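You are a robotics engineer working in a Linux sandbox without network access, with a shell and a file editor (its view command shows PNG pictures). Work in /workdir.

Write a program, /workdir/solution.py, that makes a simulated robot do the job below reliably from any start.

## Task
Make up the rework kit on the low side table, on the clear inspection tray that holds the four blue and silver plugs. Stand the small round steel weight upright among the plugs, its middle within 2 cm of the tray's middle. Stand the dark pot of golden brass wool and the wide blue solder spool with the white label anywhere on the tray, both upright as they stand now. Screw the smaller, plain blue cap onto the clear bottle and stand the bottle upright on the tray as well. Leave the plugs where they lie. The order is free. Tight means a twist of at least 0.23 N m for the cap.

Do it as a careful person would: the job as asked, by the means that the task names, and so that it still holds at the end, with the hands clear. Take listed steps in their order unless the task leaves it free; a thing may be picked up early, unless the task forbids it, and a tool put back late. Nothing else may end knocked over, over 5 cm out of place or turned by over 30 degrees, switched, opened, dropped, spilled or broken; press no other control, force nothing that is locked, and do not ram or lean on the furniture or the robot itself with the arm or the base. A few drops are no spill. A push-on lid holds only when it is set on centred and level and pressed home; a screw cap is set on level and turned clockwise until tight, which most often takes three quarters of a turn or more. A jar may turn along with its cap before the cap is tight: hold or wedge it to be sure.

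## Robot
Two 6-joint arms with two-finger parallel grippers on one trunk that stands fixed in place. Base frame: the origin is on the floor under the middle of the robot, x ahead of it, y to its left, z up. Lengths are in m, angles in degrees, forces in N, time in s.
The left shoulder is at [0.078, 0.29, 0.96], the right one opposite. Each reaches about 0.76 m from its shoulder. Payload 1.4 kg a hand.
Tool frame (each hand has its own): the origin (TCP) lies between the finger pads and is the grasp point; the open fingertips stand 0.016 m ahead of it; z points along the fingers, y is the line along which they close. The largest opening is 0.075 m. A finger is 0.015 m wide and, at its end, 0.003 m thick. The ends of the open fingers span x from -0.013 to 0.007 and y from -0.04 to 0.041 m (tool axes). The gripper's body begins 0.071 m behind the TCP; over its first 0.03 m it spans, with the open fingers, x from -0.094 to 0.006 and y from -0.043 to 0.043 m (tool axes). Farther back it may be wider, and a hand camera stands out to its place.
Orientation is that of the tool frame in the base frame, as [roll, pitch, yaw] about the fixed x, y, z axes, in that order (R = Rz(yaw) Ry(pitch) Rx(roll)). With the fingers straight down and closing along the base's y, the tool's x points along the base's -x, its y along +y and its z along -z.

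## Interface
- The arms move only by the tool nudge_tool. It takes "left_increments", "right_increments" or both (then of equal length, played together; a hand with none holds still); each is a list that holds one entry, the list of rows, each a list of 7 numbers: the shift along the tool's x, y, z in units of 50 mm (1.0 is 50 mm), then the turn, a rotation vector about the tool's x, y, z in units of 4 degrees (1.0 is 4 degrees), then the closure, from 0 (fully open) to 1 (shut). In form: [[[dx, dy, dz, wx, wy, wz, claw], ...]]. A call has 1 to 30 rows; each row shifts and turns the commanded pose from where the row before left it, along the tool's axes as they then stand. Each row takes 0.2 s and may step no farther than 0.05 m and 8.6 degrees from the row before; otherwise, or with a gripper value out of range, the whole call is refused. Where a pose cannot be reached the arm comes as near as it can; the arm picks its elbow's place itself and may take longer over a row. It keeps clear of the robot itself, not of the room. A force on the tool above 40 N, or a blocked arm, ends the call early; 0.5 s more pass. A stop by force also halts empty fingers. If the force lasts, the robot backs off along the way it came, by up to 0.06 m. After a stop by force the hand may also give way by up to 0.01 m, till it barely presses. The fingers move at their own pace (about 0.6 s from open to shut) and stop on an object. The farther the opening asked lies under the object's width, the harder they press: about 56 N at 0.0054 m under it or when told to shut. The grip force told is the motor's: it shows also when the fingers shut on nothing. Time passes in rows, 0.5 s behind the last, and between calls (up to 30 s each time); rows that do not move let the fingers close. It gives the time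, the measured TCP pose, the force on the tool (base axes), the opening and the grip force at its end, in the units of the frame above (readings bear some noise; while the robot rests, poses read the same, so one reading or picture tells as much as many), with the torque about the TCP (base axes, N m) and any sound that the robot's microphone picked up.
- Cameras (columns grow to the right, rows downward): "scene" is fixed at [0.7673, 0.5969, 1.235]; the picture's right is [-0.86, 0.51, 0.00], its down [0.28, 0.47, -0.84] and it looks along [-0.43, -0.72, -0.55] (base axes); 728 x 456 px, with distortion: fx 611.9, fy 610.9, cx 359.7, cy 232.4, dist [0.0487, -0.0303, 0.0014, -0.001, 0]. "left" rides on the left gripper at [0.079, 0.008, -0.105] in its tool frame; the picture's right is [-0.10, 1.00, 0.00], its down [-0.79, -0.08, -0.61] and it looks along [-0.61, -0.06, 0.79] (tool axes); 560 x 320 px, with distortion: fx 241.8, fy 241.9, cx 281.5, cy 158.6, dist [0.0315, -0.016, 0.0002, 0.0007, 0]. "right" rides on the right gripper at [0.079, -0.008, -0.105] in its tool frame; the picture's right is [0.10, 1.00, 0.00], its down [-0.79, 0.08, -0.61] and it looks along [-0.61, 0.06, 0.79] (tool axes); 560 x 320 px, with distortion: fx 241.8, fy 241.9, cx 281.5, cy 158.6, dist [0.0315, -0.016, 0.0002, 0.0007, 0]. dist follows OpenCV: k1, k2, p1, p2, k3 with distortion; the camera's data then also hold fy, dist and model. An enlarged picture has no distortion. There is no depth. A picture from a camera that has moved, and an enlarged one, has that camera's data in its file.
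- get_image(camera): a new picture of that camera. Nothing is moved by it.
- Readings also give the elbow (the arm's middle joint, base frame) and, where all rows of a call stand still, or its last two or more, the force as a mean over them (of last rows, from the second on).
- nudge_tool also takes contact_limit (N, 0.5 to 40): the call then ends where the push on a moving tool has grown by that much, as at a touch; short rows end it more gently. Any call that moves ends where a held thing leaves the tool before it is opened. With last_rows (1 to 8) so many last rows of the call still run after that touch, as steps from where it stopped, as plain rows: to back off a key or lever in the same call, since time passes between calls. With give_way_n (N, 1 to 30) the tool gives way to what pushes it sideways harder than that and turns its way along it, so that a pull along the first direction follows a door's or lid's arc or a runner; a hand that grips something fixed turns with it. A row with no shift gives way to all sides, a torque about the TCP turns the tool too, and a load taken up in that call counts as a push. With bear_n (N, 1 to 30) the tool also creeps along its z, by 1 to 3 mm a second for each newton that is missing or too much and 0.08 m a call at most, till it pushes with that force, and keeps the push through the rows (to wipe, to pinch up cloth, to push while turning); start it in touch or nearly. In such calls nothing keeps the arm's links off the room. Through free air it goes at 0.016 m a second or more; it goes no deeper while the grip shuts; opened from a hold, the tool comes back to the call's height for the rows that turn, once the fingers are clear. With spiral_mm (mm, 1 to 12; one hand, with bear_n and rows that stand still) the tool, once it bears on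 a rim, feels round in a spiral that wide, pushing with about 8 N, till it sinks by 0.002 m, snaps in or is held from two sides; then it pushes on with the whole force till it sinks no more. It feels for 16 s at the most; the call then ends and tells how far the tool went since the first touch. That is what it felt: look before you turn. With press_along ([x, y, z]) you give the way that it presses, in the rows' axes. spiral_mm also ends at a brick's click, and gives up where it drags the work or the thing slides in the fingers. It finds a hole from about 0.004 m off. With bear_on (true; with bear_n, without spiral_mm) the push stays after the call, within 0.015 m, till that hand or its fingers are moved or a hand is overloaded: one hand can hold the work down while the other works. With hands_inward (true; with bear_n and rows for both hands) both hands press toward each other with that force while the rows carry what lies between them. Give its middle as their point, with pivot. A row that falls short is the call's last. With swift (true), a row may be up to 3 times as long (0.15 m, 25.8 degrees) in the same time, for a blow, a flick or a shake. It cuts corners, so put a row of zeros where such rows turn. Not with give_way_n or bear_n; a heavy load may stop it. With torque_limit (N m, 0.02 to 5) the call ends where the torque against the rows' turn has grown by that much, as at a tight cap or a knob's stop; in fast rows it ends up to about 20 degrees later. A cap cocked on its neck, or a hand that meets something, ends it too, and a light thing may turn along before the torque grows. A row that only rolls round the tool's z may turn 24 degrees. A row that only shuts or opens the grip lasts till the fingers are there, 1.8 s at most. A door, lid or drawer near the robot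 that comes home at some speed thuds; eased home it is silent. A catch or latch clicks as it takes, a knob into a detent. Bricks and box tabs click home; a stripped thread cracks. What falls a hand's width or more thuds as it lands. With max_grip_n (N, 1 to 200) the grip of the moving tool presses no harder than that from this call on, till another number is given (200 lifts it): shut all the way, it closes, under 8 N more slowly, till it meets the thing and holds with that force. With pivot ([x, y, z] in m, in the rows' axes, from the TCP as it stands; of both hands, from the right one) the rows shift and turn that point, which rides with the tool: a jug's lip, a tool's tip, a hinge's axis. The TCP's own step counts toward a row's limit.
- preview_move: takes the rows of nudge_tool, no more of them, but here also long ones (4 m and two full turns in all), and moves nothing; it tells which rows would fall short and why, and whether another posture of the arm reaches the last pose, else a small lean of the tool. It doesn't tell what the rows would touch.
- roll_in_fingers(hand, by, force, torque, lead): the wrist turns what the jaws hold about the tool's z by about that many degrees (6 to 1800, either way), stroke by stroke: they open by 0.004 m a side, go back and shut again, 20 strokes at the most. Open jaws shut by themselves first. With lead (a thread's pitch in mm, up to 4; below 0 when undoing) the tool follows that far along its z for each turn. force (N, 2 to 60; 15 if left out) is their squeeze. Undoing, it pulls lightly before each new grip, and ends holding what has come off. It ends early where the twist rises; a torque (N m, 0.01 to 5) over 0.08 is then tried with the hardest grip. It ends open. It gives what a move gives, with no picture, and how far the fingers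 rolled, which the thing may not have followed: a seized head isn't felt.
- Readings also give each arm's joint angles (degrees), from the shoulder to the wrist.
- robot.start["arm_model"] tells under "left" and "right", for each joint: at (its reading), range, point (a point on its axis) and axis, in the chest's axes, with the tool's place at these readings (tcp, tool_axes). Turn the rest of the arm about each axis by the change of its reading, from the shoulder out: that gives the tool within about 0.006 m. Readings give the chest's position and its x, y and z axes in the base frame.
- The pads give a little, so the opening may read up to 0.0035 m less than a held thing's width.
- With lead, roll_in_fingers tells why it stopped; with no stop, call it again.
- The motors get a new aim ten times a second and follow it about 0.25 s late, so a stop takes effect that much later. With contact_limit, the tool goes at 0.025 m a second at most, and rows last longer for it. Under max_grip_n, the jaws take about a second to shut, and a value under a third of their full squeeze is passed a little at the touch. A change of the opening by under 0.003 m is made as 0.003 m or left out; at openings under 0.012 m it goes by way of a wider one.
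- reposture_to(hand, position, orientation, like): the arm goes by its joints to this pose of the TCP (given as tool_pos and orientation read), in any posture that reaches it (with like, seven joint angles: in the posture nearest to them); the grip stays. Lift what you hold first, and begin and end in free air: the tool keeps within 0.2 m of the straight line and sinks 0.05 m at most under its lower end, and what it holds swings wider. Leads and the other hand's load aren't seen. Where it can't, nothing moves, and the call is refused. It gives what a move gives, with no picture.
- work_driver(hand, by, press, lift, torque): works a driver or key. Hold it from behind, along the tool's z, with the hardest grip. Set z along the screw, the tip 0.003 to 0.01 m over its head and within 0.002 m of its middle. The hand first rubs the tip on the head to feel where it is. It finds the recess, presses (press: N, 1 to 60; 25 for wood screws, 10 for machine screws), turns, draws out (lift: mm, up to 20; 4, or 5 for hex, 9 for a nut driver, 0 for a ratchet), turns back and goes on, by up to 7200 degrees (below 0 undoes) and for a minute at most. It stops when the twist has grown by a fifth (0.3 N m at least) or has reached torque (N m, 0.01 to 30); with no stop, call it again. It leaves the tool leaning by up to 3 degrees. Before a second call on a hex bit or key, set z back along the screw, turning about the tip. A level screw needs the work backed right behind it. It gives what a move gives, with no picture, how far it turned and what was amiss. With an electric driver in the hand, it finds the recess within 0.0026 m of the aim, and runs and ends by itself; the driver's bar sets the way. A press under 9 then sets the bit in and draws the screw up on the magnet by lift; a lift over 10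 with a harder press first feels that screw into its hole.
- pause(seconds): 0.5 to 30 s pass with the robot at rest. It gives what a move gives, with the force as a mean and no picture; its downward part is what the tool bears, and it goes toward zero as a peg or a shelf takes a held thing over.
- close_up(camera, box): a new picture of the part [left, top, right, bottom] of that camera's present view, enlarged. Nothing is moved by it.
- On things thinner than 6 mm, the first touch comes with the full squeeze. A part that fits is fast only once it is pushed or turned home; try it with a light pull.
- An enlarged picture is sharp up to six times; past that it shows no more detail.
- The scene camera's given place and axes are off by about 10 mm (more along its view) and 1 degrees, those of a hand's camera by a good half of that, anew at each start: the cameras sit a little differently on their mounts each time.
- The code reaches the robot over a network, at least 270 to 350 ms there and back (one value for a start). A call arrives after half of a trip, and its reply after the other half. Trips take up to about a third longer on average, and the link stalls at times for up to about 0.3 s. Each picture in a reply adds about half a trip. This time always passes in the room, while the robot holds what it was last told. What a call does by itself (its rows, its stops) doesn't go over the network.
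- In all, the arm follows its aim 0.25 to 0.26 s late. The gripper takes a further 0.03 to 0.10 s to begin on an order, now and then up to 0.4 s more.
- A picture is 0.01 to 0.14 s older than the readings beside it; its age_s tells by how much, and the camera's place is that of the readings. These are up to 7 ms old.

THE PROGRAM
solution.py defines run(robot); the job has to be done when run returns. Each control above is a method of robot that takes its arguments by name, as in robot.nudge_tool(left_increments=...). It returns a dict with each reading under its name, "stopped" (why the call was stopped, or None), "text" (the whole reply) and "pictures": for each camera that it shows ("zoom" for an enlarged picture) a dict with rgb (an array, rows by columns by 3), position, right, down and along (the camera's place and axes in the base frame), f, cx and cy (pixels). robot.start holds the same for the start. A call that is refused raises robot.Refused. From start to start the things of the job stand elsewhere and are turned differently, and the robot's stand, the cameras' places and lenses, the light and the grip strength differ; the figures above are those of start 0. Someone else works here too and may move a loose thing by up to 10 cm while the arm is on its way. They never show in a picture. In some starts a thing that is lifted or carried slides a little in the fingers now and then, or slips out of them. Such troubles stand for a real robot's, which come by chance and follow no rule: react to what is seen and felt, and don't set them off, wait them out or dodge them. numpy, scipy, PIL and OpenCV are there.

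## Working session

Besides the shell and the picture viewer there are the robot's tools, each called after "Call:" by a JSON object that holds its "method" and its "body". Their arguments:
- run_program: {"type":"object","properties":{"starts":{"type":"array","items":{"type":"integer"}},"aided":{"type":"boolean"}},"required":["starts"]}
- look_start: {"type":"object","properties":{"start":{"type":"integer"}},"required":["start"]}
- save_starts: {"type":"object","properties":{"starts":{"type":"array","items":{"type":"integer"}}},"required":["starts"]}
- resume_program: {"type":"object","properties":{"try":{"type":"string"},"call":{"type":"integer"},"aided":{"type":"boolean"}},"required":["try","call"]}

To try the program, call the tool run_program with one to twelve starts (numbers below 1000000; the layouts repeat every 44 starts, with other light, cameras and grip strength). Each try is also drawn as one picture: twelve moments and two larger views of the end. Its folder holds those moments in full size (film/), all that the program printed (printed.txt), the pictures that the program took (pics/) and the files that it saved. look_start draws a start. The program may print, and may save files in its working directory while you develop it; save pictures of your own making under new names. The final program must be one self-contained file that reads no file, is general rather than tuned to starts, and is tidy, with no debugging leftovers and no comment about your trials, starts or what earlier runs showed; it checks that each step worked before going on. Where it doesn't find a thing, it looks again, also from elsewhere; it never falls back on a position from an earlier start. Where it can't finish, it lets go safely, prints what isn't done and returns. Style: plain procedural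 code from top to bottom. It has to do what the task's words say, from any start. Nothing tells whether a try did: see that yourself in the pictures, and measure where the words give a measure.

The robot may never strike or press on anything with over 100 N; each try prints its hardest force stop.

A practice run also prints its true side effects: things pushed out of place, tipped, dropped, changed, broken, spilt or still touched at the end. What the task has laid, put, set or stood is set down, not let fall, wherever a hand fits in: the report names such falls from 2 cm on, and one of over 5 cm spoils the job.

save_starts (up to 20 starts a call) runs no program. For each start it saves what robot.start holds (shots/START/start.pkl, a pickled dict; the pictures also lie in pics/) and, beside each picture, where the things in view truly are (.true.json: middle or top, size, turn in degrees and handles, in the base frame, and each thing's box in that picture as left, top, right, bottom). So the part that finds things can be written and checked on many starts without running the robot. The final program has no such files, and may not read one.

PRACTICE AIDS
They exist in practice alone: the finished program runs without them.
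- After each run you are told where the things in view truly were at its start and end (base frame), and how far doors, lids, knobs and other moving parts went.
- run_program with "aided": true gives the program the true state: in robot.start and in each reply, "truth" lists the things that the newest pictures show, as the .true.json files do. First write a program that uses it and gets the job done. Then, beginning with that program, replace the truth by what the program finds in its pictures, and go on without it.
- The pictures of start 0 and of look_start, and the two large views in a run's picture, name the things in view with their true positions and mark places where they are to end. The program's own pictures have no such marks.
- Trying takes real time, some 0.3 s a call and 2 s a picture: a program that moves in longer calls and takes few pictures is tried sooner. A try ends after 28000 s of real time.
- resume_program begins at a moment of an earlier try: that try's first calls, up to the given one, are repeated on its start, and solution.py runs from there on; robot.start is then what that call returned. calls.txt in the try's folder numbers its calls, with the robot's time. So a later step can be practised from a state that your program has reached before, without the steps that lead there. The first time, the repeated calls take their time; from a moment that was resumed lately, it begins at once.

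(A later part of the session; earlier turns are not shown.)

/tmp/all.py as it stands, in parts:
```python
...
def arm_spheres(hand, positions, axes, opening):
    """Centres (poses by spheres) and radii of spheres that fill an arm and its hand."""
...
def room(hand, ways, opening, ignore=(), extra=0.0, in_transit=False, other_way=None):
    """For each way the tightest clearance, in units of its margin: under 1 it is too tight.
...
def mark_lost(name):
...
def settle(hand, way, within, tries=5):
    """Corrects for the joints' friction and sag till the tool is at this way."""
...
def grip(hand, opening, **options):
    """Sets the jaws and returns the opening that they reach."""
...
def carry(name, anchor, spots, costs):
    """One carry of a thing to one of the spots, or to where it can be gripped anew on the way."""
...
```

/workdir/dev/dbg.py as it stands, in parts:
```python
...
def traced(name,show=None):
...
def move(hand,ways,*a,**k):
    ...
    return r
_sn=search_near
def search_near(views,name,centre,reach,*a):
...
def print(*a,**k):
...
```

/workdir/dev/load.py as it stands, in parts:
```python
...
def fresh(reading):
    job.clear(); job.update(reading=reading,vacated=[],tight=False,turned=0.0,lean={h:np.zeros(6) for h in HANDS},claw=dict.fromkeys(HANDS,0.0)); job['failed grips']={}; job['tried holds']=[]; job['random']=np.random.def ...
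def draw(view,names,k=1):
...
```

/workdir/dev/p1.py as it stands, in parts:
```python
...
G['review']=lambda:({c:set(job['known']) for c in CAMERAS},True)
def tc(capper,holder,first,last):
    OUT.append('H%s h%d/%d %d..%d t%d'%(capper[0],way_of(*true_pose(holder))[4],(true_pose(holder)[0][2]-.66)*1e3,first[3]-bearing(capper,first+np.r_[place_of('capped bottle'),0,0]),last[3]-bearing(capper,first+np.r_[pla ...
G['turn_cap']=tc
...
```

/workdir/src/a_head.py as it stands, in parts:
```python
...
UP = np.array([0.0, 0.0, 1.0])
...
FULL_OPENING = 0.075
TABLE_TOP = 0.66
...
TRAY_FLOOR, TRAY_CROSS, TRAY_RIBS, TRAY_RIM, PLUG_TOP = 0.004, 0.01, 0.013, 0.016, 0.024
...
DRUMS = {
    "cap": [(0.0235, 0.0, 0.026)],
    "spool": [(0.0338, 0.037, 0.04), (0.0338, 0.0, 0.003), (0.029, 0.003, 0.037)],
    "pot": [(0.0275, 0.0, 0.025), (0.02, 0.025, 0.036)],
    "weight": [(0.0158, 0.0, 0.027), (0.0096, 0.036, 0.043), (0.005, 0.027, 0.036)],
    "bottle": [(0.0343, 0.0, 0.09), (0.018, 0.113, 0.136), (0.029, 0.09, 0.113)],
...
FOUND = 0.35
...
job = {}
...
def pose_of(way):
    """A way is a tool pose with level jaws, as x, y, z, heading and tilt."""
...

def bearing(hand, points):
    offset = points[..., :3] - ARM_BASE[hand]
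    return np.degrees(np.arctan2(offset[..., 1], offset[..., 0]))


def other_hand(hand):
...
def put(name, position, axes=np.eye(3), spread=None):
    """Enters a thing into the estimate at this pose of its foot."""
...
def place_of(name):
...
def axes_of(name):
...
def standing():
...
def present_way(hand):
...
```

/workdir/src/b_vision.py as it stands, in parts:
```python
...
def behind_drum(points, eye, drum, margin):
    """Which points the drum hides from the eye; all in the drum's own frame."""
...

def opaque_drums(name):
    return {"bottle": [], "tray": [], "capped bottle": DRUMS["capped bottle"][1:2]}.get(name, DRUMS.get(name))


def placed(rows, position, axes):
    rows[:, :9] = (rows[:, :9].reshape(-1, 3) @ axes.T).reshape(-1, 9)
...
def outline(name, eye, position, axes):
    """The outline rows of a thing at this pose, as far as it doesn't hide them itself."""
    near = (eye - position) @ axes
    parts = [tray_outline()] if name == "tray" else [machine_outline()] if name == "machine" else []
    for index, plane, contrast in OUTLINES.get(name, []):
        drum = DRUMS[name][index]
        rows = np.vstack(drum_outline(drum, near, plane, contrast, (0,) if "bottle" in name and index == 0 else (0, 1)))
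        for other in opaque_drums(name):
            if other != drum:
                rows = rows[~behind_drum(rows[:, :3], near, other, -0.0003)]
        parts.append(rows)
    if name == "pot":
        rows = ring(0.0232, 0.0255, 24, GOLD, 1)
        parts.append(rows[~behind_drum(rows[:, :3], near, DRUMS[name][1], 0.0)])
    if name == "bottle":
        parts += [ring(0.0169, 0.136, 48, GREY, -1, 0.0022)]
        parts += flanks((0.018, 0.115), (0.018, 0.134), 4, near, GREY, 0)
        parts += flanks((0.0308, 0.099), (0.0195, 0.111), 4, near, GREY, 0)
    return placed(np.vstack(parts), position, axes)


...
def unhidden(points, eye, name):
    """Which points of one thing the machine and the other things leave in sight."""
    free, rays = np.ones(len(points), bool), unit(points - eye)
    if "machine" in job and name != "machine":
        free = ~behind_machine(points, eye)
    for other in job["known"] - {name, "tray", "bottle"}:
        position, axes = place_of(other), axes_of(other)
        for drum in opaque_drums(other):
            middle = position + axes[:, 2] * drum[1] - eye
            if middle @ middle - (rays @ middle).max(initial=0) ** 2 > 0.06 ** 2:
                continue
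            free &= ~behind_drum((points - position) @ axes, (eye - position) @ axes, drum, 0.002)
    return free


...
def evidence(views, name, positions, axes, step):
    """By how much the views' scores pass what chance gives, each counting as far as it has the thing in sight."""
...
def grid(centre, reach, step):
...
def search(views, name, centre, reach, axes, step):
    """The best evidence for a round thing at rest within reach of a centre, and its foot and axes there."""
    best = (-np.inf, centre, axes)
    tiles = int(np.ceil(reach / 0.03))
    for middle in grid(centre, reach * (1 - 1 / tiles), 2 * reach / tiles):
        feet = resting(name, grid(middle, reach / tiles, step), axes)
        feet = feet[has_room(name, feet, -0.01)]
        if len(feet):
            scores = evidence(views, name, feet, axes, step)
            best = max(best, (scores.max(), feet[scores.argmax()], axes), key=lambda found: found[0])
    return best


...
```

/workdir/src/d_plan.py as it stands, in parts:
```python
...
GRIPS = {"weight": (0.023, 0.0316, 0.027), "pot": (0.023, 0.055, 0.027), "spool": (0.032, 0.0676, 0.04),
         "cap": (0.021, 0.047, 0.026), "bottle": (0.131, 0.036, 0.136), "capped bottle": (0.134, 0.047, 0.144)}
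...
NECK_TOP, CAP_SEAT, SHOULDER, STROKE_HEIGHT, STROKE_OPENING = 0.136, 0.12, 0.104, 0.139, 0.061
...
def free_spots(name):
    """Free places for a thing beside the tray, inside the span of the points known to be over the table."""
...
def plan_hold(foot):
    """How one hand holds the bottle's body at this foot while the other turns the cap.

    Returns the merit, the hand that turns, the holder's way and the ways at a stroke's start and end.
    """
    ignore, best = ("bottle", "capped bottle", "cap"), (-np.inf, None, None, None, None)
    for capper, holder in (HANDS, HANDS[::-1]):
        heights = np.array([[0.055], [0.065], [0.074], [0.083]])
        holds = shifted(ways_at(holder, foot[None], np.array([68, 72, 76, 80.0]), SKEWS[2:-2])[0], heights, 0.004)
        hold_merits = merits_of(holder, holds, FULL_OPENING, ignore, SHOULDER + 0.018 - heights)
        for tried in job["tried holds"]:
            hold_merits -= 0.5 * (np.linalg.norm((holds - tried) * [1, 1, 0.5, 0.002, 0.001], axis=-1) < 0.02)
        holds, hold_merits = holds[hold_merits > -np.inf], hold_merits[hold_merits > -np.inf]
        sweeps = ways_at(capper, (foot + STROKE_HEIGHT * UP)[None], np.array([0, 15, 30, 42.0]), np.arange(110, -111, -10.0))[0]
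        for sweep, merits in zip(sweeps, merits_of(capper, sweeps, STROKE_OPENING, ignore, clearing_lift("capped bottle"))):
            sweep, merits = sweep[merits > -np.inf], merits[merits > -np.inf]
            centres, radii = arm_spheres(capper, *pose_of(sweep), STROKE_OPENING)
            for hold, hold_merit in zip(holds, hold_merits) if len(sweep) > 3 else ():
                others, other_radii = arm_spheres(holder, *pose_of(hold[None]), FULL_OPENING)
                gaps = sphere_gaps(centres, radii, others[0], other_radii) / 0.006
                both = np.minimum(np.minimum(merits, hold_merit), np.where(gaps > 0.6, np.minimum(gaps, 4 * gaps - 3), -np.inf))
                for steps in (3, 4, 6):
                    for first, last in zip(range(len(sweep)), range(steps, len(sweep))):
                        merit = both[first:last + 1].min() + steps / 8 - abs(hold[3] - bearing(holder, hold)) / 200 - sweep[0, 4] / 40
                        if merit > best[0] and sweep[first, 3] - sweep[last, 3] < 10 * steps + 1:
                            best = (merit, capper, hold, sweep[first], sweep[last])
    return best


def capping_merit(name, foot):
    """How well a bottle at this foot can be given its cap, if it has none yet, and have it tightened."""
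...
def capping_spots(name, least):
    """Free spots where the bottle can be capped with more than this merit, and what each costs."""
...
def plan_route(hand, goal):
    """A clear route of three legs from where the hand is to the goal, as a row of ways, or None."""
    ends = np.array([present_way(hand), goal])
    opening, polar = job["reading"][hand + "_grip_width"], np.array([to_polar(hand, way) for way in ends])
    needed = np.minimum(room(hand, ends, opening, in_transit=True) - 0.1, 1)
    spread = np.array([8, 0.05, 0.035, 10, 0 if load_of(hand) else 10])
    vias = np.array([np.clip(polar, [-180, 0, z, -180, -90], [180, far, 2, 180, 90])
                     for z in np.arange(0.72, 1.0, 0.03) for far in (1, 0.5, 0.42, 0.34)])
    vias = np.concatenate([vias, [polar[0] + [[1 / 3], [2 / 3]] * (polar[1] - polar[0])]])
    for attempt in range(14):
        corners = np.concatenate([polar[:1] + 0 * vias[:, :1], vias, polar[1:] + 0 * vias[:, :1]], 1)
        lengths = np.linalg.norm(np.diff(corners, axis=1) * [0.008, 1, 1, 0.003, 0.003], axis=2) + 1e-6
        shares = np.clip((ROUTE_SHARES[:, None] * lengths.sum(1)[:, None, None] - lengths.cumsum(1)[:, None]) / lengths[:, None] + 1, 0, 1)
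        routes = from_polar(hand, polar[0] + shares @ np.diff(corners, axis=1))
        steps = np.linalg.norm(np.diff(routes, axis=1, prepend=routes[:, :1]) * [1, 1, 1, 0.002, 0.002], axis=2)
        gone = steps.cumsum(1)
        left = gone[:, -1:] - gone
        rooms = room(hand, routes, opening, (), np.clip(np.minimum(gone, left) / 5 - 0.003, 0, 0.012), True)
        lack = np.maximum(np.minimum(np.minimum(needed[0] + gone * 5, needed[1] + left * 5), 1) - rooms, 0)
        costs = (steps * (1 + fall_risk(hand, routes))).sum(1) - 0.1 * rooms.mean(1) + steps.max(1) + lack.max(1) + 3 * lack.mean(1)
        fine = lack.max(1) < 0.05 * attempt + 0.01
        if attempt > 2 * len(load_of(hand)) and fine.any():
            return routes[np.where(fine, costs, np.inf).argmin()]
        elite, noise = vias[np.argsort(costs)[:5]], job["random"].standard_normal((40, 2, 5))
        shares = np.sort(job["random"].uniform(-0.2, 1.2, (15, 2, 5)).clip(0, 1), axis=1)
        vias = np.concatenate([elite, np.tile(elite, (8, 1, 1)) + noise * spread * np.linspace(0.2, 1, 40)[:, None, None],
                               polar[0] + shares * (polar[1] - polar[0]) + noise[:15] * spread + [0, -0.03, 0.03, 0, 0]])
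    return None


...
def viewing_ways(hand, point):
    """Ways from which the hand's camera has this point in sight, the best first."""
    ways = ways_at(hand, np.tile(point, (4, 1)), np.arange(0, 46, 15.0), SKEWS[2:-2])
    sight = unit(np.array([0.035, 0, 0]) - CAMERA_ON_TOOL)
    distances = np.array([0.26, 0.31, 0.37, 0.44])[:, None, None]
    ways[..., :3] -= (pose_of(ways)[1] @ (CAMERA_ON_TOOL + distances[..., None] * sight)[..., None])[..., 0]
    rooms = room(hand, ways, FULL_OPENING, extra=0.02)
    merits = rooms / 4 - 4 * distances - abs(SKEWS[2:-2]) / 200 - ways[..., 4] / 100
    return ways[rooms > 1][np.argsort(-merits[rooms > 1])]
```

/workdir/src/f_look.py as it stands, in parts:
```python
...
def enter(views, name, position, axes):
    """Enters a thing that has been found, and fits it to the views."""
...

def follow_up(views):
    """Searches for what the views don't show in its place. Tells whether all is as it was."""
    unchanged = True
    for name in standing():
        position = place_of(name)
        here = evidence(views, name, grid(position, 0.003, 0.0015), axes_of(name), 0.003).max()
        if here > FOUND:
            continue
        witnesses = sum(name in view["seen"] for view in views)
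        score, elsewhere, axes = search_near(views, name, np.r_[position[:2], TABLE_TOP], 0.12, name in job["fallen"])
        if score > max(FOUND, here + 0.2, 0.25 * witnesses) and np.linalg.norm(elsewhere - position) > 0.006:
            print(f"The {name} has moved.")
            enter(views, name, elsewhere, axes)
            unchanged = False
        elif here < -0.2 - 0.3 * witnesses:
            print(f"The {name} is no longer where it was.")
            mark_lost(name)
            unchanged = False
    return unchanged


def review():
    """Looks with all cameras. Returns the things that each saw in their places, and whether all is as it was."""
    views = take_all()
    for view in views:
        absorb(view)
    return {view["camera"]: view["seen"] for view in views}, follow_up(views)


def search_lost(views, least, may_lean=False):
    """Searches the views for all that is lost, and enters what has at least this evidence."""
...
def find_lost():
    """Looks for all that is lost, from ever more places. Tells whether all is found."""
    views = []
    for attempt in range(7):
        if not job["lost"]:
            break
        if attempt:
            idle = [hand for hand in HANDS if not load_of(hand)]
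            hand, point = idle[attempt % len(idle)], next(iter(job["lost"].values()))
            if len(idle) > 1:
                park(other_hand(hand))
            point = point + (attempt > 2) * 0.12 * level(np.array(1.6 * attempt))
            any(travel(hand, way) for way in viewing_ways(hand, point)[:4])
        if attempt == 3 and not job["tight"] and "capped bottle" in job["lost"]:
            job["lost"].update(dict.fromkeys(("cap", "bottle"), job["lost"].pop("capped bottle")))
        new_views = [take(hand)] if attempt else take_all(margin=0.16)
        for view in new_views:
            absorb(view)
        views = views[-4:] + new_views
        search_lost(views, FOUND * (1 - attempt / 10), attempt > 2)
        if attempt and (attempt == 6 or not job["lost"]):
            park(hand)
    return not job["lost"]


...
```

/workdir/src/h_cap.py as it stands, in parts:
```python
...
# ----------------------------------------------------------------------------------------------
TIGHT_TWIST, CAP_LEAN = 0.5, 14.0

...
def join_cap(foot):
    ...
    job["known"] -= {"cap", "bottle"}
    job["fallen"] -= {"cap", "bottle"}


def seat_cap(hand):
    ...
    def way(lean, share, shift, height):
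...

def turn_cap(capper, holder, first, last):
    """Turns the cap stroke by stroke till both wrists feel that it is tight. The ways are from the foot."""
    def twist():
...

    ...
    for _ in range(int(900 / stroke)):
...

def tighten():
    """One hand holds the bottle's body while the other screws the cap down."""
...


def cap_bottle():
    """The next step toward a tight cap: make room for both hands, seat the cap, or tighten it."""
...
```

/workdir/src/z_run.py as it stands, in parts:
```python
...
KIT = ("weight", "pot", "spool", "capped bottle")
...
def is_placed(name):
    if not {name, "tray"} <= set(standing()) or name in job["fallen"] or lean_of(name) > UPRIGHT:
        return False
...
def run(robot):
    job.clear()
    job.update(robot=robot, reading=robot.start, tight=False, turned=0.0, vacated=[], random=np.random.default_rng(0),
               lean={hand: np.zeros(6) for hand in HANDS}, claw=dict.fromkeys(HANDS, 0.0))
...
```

View /tmp/a.png

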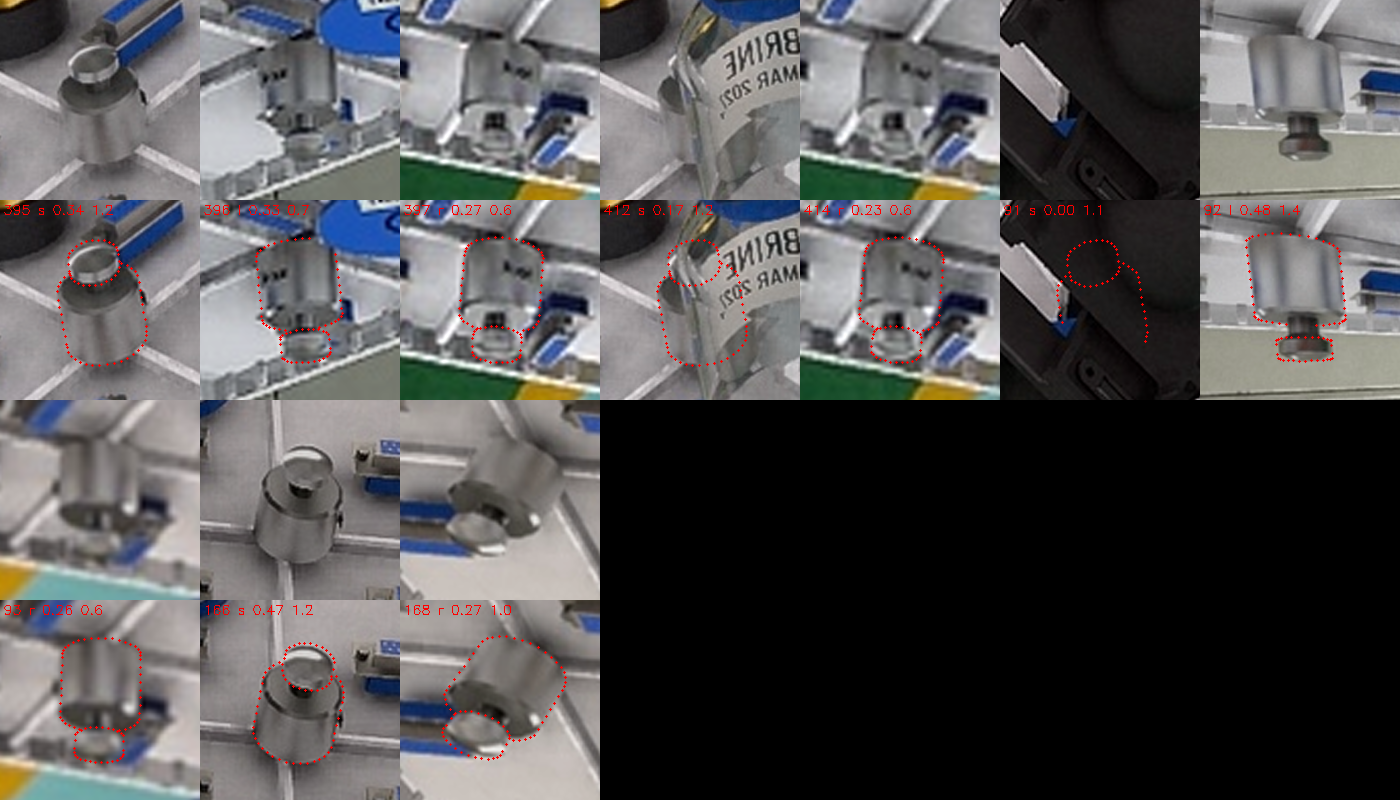

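```bash
cd /workdir && python - <<'E'
def sub(f,a,b,n=1):
    s=open('src/'+f).read(); assert s.count(a)>=1,(f,a); assert n!=1 or s.count(a)==1,(f,a,s.count(a)); open('src/'+f,'w').write(s.replace(a,b))
# occluders
sub('b_vision.py','''def opaque_drums(name):
    return {"bottle": [], "tray": [], "capped bottle": DRUMS["capped bottle"][1:2]}.get(name, DRUMS.get(name))


''','')
sub('b_vision.py','''        for other in opaque_drums(name):
            if other != drum:''','''        for other in {"bottle": [], "capped bottle": DRUMS[name][1:2]}.get(name, DRUMS[name]):
            if other != drum:''')
sub('b_vision.py','''    for other in job["known"] - {name, "tray", "bottle"}:
        position, axes = place_of(other), axes_of(other)
        for drum in opaque_drums(other):
            middle = position + axes[:, 2] * drum[1] - eye
            if middle @ middle - (rays @ middle).max(initial=0) ** 2 > 0.06 ** 2:
                continue
            free &= ~behind_drum((points - position) @ axes, (eye - position) @ axes, drum, 0.002)
''','''    for other in job["known"] - {name, "tray"}:
        position, axes = place_of(other), axes_of(other)
        for drum in DRUMS[other]:
            middle = position + axes[:, 2] * (drum[1] + drum[2]) / 2 - eye
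            if middle @ middle - (rays @ middle).max(initial=0) ** 2 < 0.06 ** 2:
                free &= ~behind_drum((points - position) @ axes, (eye - position) @ axes, drum, 0.002)
''')
sub('b_vision.py','''    """The best evidence for a round thing at rest within reach of a centre, and its foot and axes there."""''','''    """The best evidence for a round thing at rest within reach of a centre, and its foot and axes there.

    It is more likely to be at the centre itself, and less likely to be perched on the tray's rim or on a plug.
    """''')
sub('b_vision.py','''            scores = evidence(views, name, feet, axes, step)
            best = max''','''            scores = evidence(views, name, feet, axes, step) + 0.25 * (np.linalg.norm((feet - centre)[:, :2], axis=1) < 0.007)
            scores -= 20 * np.maximum(feet[:, 2] - lowest - TRAY_CROSS, 0)
            best = max''')
sub('b_vision.py','''    tiles = int(np.ceil(reach / 0.03))
''','''    tiles, lowest = int(np.ceil(reach / 0.03)), TABLE_TOP + DRUMS[name][0][0] * np.hypot(*axes[:2, 2])
''')
s=open('src/f_look.py').read()
a=s.index('def follow_up'); b=s.index('def review')
s=s[:a]+'''def follow_up(views):
    """Searches for what the views don't show in its place. Tells whether all is as it was.

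    It takes more to doubt a thing that some views do show, that has been set on the tray, or that was doubted before.
    """
    unchanged = True
    for name in standing():
        position = place_of(name)
        here = evidence(views, name, grid(position, 0.003, 0.0015), axes_of(name), 0.003).max()
        if here > FOUND:
            continue
        trust = 0.3 * (sum(name in view["seen"] for view in views) + is_placed(name))
        score, elsewhere, axes = search_near(views, name, np.r_[position[:2], TABLE_TOP], 0.12, name in job["fallen"])
        if score > max(FOUND, 0.2 + trust) and np.linalg.norm(elsewhere - position) > 0.009:
            print(f"The {name} has moved.")
            enter(views, name, elsewhere, axes)
            unchanged = False
        elif here < -0.2 - trust - 0.2 * job["doubted"].count(name):
            print(f"The {name} is not seen where it was.")
            job["doubted"].append(name)
            mark_lost(name)
            unchanged = False
    return unchanged


'''+s[b:]
open('src/f_look.py','w').write(s)
sub('f_look.py','search_lost(views, FOUND * (1 - attempt / 10), attempt > 2)','search_lost(views, FOUND + 0.15 - 0.03 * attempt, attempt > 2)')
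sub('z_run.py','turned=0.0, vacated=[],','turned=0.0, vacated=[], doubted=[],')
sub('z_run.py','''    if not {name, "tray"} <= set(standing()) or''','''    if name not in KIT or not {name, "tray"} <= set(standing()) or''')
# planning
sub('d_plan.py','''other_radii) / 0.006
                both = np.minimum(np.minimum(merits, hold_merit), np.where(gaps > 0.6, np.minimum(gaps, 4 * gaps - 3), -np.inf))''','''other_radii)
                both = np.minimum(np.minimum(merits, hold_merit), np.where(gaps > 0.006, (gaps - 0.006) / 0.003, -np.inf))''')
sub('d_plan.py','centres, radii = arm_spheres(capper, *pose_of(sweep), STROKE_OPENING)','centres, radii = arm_spheres(capper, *pose_of(sweep), STROKE_OPENING - 0.006)')
sub('d_plan.py','others, other_radii = arm_spheres(holder, *pose_of(hold[None]), FULL_OPENING)','others, other_radii = arm_spheres(holder, *pose_of(hold[None]), 2 * DRUMS["bottle"][0][0])')
sub('d_plan.py','''    spread = np.array([8, 0.05''','''    if needed[1] < 0:
        return None
    spread = np.array([8, 0.05''')
sub('d_plan.py','rooms = room(hand, ways, FULL_OPENING, extra=0.02)','rooms = room(hand, ways, FULL_OPENING, (), 0.02, True)')
# capping
s=open('src/h_cap.py').read()
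a=s.index('def turn_cap'); b=s.index('def tighten')
s=s[:a]+'''def turn_stroke(capper, start, length):
    """Turns the gripped cap from a way. Returns the angle turned, and whether both wrists felt the cap bind."""
    def twist():
        return (job["reading"][capper + "_moment"][2] - job["reading"][other_hand(capper) + "_moment"][2]) / 2

    idle, gone, is_stiff = twist(), 0.0, False
    for _ in range(20):
        # A stop on torque lets the wrist go slack, so the last part is turned in short steps without one.
        angles = gone + (np.array([2.0, 4.0]) if is_stiff else np.arange(length - gone, 0, -3)[::-1])
        stopped = move(capper, rolled(start, angles), **({} if is_stiff else {"torque_limit": 0.3}))
        before, gone = gone, (start[3] - present_way(capper)[3] + 180) % 360 - 180
        if min(twist(), twist() - idle) > TIGHT_TWIST:
            return gone, True
        if gone > length - 3 or "out of reach" in (stopped or ""):
            break
        is_stiff = bool(stopped) or twist() > 0.2 or (is_stiff and gone - before < 2)
    return gone, False


def turn_cap(capper, first, length):
    """Turns the cap stroke by stroke till it binds, and binds again under a new grip. The first way is from the foot."""
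    has_bound = False
    for _ in range(int(1000 / length)):
        start = first + np.r_[place_of("capped bottle"), 0, 0]
        settle(capper, start, 0.0015, 2)
        if abs(grip(capper, 0) - GRIPS["cap"][1]) > 0.005:
            return False
        gone, binds = turn_stroke(capper, start, length)
        if binds and job["turned"] + gone < LEAST_TURN:
            # A cap that binds this early sits askew: it is turned back, to be tried again.
            move(capper, rolled(present_way(capper), -np.arange(2.0, max(gone, 0) + 5, 2.0)), torque_limit=1.0)
            return False
        job["turned"] += gone
        if binds:
            move(capper, rolled(present_way(capper), np.array([-2.0, -4.0])))
        if binds and has_bound and gone < 20:
            return True
        has_bound = binds
        grip(capper, STROKE_OPENING)
        move(capper, rolled(start, np.linspace(gone, 0, 6)[1:]))
    return False


'''+s[b:]
a=s.index('def cap_bottle')
s=s[:a]+'''def take_cap_off():
    """A bottle can't be carried by a cap that only lies on it, so that goes back on the table."""
    foot = place_of("capped bottle")
    job["known"].discard("capped bottle")
    for name, height in (("bottle", 0.0), ("cap", CAP_SEAT)):
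        put(name, foot + height * UP, np.eye(3), [0.002, 0.002, 0.001, 0.002, 0.002, 0.002])
    spots = free_spots("cap")
    return carry("cap", None, spots, 3 * np.linalg.norm(spots - foot, axis=1))


def cap_bottle():
    """The next step toward a tight cap: make room for both hands, seat the cap, or tighten it."""
    bottle = "capped bottle" if "capped bottle" in job["known"] else "bottle"
    merit = -np.inf if bottle in job["fallen"] else capping_merit(bottle, place_of(bottle))
    if merit < (0.9 if bottle == "bottle" else -0.5):
        spots, costs = capping_spots(bottle, merit + 0.4)
        if len(spots) and bottle == "capped bottle" and job["turned"] < 45:
            return take_cap_off()
        if len(spots) or merit == -np.inf:
            return carry(bottle, None, spots, costs)
    return tighten() if bottle == "capped bottle" else carry("cap", "bottle", CAP_SEAT * UP[None], np.zeros(1))
'''
s=s.replace('TIGHT_TWIST, CAP_LEAN = 0.5, 14.0','TIGHT_TWIST, LEAST_TURN, CAP_LEAN = 0.5, 250.0, 14.0')
s=s.replace('turn_cap(capper, holder, first, last)','turn_cap(capper, first, first[3] - last[3])')
s=s.replace('''    job["fallen"] -= {"cap", "bottle"}
''','''    job["fallen"] -= {"cap", "bottle"}
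    job["turned"] = 0.0
''')
open('src/h_cap.py','w').write(s)
sub('a_head.py','''def bearing(''','''def rolled(way, angles):
    """A way turned clockwise about the vertical by each of these angles."""
    return way - np.outer(angles, [0, 0, 0, 1, 0])


def bearing(''')
E
sed -i "s/vacated=\[\],/vacated=[],doubted=[],/" dev/load.py dev/dbg.py
python - <<'E'
s=open('/workdir/dev/p1.py').read()
s=s.replace("def tc(capper,holder,first,last):\n","def tc(capper,first,length):\n    holder=other_hand(capper); last=first-[0,0,0,length,0]\n")
open('/workdir/dev/p1.py','w').write(s)
s=open('/workdir/dev/dbg.py').read()
s=s.replace("_sn=search_near","traced('turn_stroke',lambda r:'%.0f %s'%r)\n_sn=search_near")
open('/workdir/dev/dbg.py','w').write(s)
E
cd dev; export OMP_NUM_THREADS=1 OPENBLAS_NUM_THREADS=1
(python p1.py 0 > /tmp/p0.txt 2>&1 &) ; (python p1.py 1 > /tmp/p1.txt 2>&1 &); sleep 570; cat /tmp/p0.txt /tmp/p1.txt | wc -l
```

```text
24
```

```bash
sleep 420; cat /tmp/p0.txt /tmp/p1.txt | cut -c1-170
```

```text
0 we:l40 | po:l51 | sp:l40 | ca:r0 | Hr h72/67 -40..-70 t0 | CB:l40 |  113/755 36s
2 we:r51 | po:l30 | sp:l56 | ca:r0 | Hr h72/67 -40..-70 t0 | CB:l56 |  115/787 31s
4 we:r56 lean6 | po:r40 | sp:l51 | ca:r0 | Hr h80/85 -40..-100 t0 | CB:l80 lean2 |  115/771 29s
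6 we:l51 | po:l30 | sp:l51 | ca:r51 | Hr h80/85 -50..-90 t0 | CB:l80 |  117/869 32s
8 we:l46 | po:l40 | sp:l51 | ca:r0 | Hr h72/67 -80..-110 t0 | CB:l66 |  114/761 33s
10 we:l56 | po:r51 | sp:l56 | ca:l51 | Hr h72/67 -70..-110 t0 | CB:l72 |  117/824 29s
12 we:l40 | po:r51 | sp:l40 | [-inf:36] bo:r40 | ca:r51 | Hr h72/67 -60..-90 t0 | CB:l30 |  138/994 66s
14 we:r40 | po:r30 | sp:r40 | ca:r0 | Hr h72/67 -80..-110 t0 | CB:l46 |  117/801 35s
16 we:r56 | po:l40 | sp:r56 | [-inf:20] bo:r66 | ca:r51 | Hr h72/67 -70..-100 t0 | CB:l72 |  132/888 44s
18 we:r46 | po:l30 | sp:l30 | [-inf:21] bo:r40 | ca:r15 | Hr h72/67 -60..-90 t0 | CB:l30 |  135/935 60s
20 we:l56 | po:l51 | sp:r56 | [-inf:52] bo:r15 | ca:r51 | Hr h80/85 -20..-80 t0 | CB:l80 |  133/913 63s
22 we:r40 | po:l51 | sp:l46 | ca:r0 | Hr h72/67 -40..-70 t0 | CB:l30 |  115/775 36s
24 we:l56 lean-3 | po:l51 | sp:l46 | [0.2:35] bo:r0 | ca:l51 | Hr h76/76 -30..-90 t0 | CB:r80 lean2 (0.6 m13/s-70)|  133/924 71s
26 we:l40 | po:l51 | sp:l40 | ca:r0 | Hr h72/67 -70..-100 t0 | CB:l40 |  116/758 36s
28 we:l30 | po:l15 | sp:l40 | [-0.3:25] bo:r30 | ca:r51 | Hr h72/67 -60..-90 t0 | CB:l72 |  131/869 54s
30 we:r56 (0.7 m18/s-98)| po:l46 | sp:r51 | ca:r0 | Hr h76/76 -80..-110 t0 | CB:l80 |  119/847 28s
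32 we:r56 | po:r51 | sp:r51 | ca:r0 | Hr h72/67 -70..-100 t0 | CB:l61 |  118/829 30s
34 we:r51 | po:l30 | sp:l56 | ca:r0 | Hr h72/67 -70..-100 t0 | CB:l56 |  115/782 26s
36 we:l40 | po:l30 | sp:l40 | [0.3:24] bo:l15 | ca:l51 | Hl h72/67 100..70 t0 | CB:l46 |  130/833 43s
38 we:r56 | po:l40 | sp:r46 (0.5 m13/s-42)| ca:l51 | Hr h80/85 -80..-110 t0 (0.8 m13/s-43)| CB:l80 |  118/866 33s
40 we:l40 | po:l51 | sp:l51 | ca:r0 | Hr h72/67 -40..-70 t0 | CB:l40 |  112/742 34s
42 we:l51 | po:l46 | sp:r40 | ca:r0 | Hr h76/75 -80..-110 t0 | CB:l80 |  117/796 32s
1 we:r40 | po:r30 | sp:r46 | ca:r0 | Hr h72/67 -60..-90 t0 | CB:l56 |  119/814 31s
3 we:l46 | po:l40 | sp:l40 | [-inf:51] bo:r40 | ca:r15 | Hr h72/67 -60..-90 t0 | CB:r61 |  138/979 77s
5 we:l30 | po:r30 | sp:r40 | [-inf:22] bo:r51 | ca:r51 | Hr h80/85 -30..-90 t0 | CB:l80 |  131/913 52s
7 we:l40 | po:l30 | sp:l46 | [-inf:44] bo:r66 | ca:r51 | Hr h72/67 -70..-100 t0 | CB:l72 lean2 |  130/898 65s
9 we:r51 lean-3 | po:r56 | sp:l46 | ca:r0 | Hr h72/67 -80..-110 t0 | CB:l72 |  121/889 31s
11 we:r40 | po:r30 | sp:r46 | [-1.7:44] bo:r30 | ca:r0 | Hr h72/67 -70..-100 t0 | CB:r15 |  132/939 76s
13 we:l51 | po:l30 | sp:r56 | [0.2:5] bo:r30 | ca:r51 | Hr h72/67 -60..-90 t0 | CB:l72 |  128/884 45s
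15 we:r51 (0.7 m18/s-98)| po:r56 | sp:r40 | ca:r0 | Hr h72/67 -70..-100 t0 | CB:l80 |  119/902 37s
17 we:l56 | po:l56 | sp:l51 | [-inf:22] bo:l30 | ca:l0 | Hl h72/67 100..70 t0 | CB:l51 |  132/872 48s
19 we:r56 | po:r56 | sp:l56 | ca:r0 | Hr h76/76 -40..-70 t0 | CB:l80 |  118/784 30s
21 we:r56 | po:r56 | sp:r56 | [0.0:37] bo:r40 | ca:r0 | Hr h72/67 -70..-100 t0 | CB:l80 |  131/850 65s
23 we:l46 | po:l30 | sp:l30 | ca:r51 | Hr h76/75 -80..-110 t0 | CB:l72 |  116/811 32s
25 we:r46 | po:r40 | sp:l30 | ca:r0 | Hr h72/67 -70..-100 t0 | CB:l51 |  119/962 33s
27 we:r51 | po:l40 | sp:r40 | ca:r0 | Hr h72/67 -80..-110 t0 | CB:l61 |  123/1007 30s
29 we:l46 | po:r15 | sp:l46 | ca:r0 | Hr h72/67 -30..-60 t0 | CB:l30 |  117/808 31s
31 we:r51 | po:l46 | sp:l51 | ca:r0 | Hr h72/67 -40..-70 t0 | CB:l72 |  116/812 29s
33 we:l51 lean3 | po:l30 | sp:l56 lean3 | ca:r0 | Hr h72/67 -80..-110 t0 | CB:l80 |  119/830 25s
35 we:r40 | po:r40 | sp:r51 | [-inf:30] bo:r40 | ca:r0 | Hr h72/67 -40..-70 t0 | CB:r15 |  134/942 57s
37 we:r51 | po:r51 | sp:l51 | ca:r0 | Hr h72/67 -70..-100 t0 | CB:l61 |  120/952 29s
39 we:r56 | po:l51 | sp:r56 | [-inf:33] bo:l46 | ca:l51 | Hr h76/75 -70..-110 t0 (0.4 m13/s-43)| CB:l80 |  138/961 53s
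41 we:r56 lean6 | po:r56 | sp:l40 | [0.3:6] bo:r15 | ca:r51 | Hl h72/67 70..40 t0 | CB:l72 |  133/899 47s
43 we:r46 | po:l30 | sp:l40 | ca:r0 | Hr h72/67 -40..-70 t0 | CB:l46 |  119/865 34s
```

```bash
cd /workdir; ls; wc -l src/*.py; cat dev/build.sh; cat dev/dbg.py
```

```text
bak
dev
pics
runs
shots
solution.py
src
start0
summ.py
summ2.py
   307 src/a_head.py
   415 src/b_vision.py
   156 src/c_body.py
   330 src/d_plan.py
   135 src/e_move.py
   265 src/f_look.py
   188 src/g_act.py
   160 src/h_cap.py
    89 src/z_run.py
  2045 total
#!/bin/bash
cd /workdir; cat src/[a-z]_*.py dev/dbg.py "$@" > solution.py
if [ -n "$SNAP" ]; then python - <<P >> solution.py
import base64,zlib
print('def restore(robot):\n    import base64,zlib\n    begin(robot); job.update(pickle.loads(zlib.decompress(base64.b64decode(%r))))'%base64.b64encode(zlib.compress(open('$SNAP','rb').read())))
P
fi
python -c "import ast;ast.parse(open('solution.py').read())"; wc -l solution.py


# ---- development only ----
import pickle, time
np.set_printoptions(linewidth=200, suppress=True, precision=1)
NM={'test weight':'weight','brass wool pot':'pot','solder spool':'spool','brine bottle':'bottle','cap':'cap','parts tray':'tray','inspection machine take-up spool':'reel'}
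LOG=[]; TRUTH={}
class Spy:
    def __init__(self, robot):
        self.robot=robot; self.start=robot.start; self.Refused=robot.Refused; self.n=0; self.note(robot.start)
    def note(self, r):
        for t in r.get('truth') or []:
            if t['name'] in NM: TRUTH[NM[t['name']]]=dict(t,n=self.n)
    def __getattr__(self, name):
        def f(**k):
            r=getattr(self.robot,name)(**k); self.n+=1; self.note(r)
            if name=='close_up': self.pic=r['pictures']['zoom']
            if r.get('stopped') and 'torque grew' not in r['stopped']: print('#%d STOP'%self.n,r['stopped'])
            for k in r:
                if 'out of reach' in k: print('#%d SHORT'%self.n,k[:5],r[k])
            if name!='close_up' and ('heard' in r['text'] or 'sound' in r['text']): print('#%d'%self.n,[l for l in r['text'].split('\n') if 'heard' in l or 'sound' in l])
            return r
        return f
def foot(name):
    t=TRUTH[name]; return np.array(t['centre'][:2]+[t['centre'][2]-t['size'][2]/2])
def errs():
    return ' '.join('%s%s'%(n[:3],((place_of(n)-foot(n.split()[-1]))*1e3).round().astype(int)) for n in THINGS if n in job['known'] and n.split()[-1] in TRUTH)
def tell(*names):
    for n in names:
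        t=TRUTH[n]; print('   true',n,t['centre'],'yaw',t.get('yaw'),'tilt',t.get('tilt'),'age',job['robot'].n-t['n'])
def state(hand,tag=''):
    r=job['reading']; p,R=true_pose(hand)
    print('#%d'%job['robot'].n,tag,hand,'tcp',p*1e3,'F',r[hand+'_contact_force'],'M',r[hand+'_moment'],'w',r[hand+'_grip_width'],r[hand+'_grasp_force'])
def trace(tag,hand,name):
    ref='bottle' if name=='cap' and 'bottle' in job['known'] else 'tray'
    print('#%d'%job['robot'].n,tag,name,'est',(place_of(name)-place_of(ref))*1e3, 'true',(foot(name.split()[-1])-foot(ref))*1e3 if TRUTH else '','F',job['reading'][hand+'_contact_force'])
def keep(view,names=None,tag=''):
    return
    im=np.clip(view['colour'],0,255).astype(np.uint8); im[view['covered']>0]//=2
    rows,pixels,normals,scale,depth,slopes,owner=predict(view,names or list(job['known']))
    for q in pixels: cv2.circle(im,np.round(q).astype(int).tolist(),1,(255,0,0),-1)
    cv2.imwrite('k%03d_%s%s.jpg'%(job['robot'].n,view['camera'],tag),im[:,:,::-1])
def traced(name,show=None):
    f=globals()[name]
    def g(*a,**k):
        n=job['robot'].n; t=time.process_time(); r=f(*a,**k)
        print('#%d-%d %s(%s) -> %s %.0fs %s'%(n,job['robot'].n,name,' '.join(str(x) if isinstance(x,str) else str(x*[1e3,1e3,1e3,1,1]//1) for x in a if isinstance(x,str) or getattr(x,'shape',0)==(5,)),show(r) if show else r,time.process_time()-t,errs() if name in('review','survey') else ''))
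        return r
    globals()[name]=g
traced('review',lambda r:'%s %s'%(r[1],' '.join(c[0]+':'+''.join(sorted(n[0] if n!='capped bottle' else 'B' for n in s)) for c,s in r[0].items())))
for _n in('survey','take_up','set_down','go_in','seat_cap','travel','do_step','tighten','find_lost'): traced(_n)
traced('come_over',lambda r:None if r is None else r*1e3)
traced('plan_carry',lambda r:None if r is None else '%s %s %s'%(r[0],r[1]*[1e3,1e3,1e3,1,1]//1,r[2]))
traced('search_machine',lambda r:'%.2f %s'%(r,job['machine'][2][0]*1e3))
_fd=feel_down
def feel_down(hand,way,depth):
    r=_fd(hand,way,depth)
    for n in load_of(hand): trace('touch %.1f %.1f'%(r[0]*1e3,r[1]*1e3),hand,n)
    return r
_mv=move
def move(hand,ways,*a,**k):
    r=_mv(hand,ways,*a,**k)
    if all(job['claw'][h]==1 for h in HANDS): print('#%d   turned %.0f twist %.2f %.2f'%(job['robot'].n,job['turned'],job['reading'][hand+'_moment'][2],job['reading'][other_hand(hand)+'_moment'][2]),bool(r))
    return r
traced('turn_stroke',lambda r:'%.0f %s'%r)
_sn=search_near
def search_near(views,name,centre,reach,*a):
    t=time.process_time(); r=_sn(views,name,centre,reach,*a)
    print('#%d search %s %d views reach %.2f -> %.2f %s lean %.0f'%(job['robot'].n,name,len(views),reach,r[0],r[1]*1e3,np.degrees(np.arccos(min(1,r[2][2,2])))),'%.0fs'%(time.process_time()-t)); return r
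def begin(robot):
    job.clear(); job.update({'failed grips':{},'tried holds':[]},vacated=[],doubted=[],tight=False,turned=0.0,robot=Spy(robot),reading=robot.start,lean={h:np.zeros(6) for h in HANDS},claw={h:0.0 for h in HANDS},random=np.random.default_rng(0)); reset_estimate()
def snapshot(tag):
    pickle.dump({k:v for k,v in job.items() if k not in('robot','reading')},open(tag+'.pkl','wb'))
_run=run
def run(robot):
    try: _run(Spy(robot))
    finally: snapshot('end')
_survey=survey
def survey(start):
    _survey(start); snapshot('survey')
_ts=take_stock
def take_stock():
    _ts(); pickle.dump({k:v for k,v in job.items() if k not in('robot','reading')},open('s%d.pkl'%job['robot'].n,'wb'))
_take=take
def take(*a,**k):
    v=_take(*a,**k); v['n']=job['robot'].n; p=dict(job['robot'].pic); p['rgb']=cv2.imencode('.jpg',p['rgb'],[cv2.IMWRITE_JPEG_QUALITY,95])[1]; v['raw']=p; return v
_absorb=absorb
VIEWS=open('views.pkl','wb'); SC=open('scores.txt','w')
def absorb(view):
    before=pickle.dumps({k:v for k,v in job.items() if k not in('robot','reading')})
    _absorb(view); r=view['seen']
    if 'raw' in view:
        pickle.dump(dict(n=view['n'],camera=view['camera'],pic=view.pop('raw'),job=before,after=job['state'],reading={k:v for k,v in job['reading'].items() if k not in('pictures','text')},truth=dict(TRUTH)),VIEWS); VIEWS.flush()
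        SC.write('%d %s %s\n'%(view['n'],view['camera'],' '.join('%s%s:%.2f/%.1f'%('+' if n in r else '-',n.replace('capped ','C')[:3],*where_seen(view,n)[:2]) for n in THINGS if n in job['known']))); SC.flush()
    return r
_print=print; LOGF=open('log.txt','w')
def print(*a,**k):
    _print(*a,file=LOGF,flush=True)
    if not str(a[0]).startswith(('#',' ')) or 'STOP' in str(a[0]) or 'SHORT' in str(a[0]): _print(*a)
```

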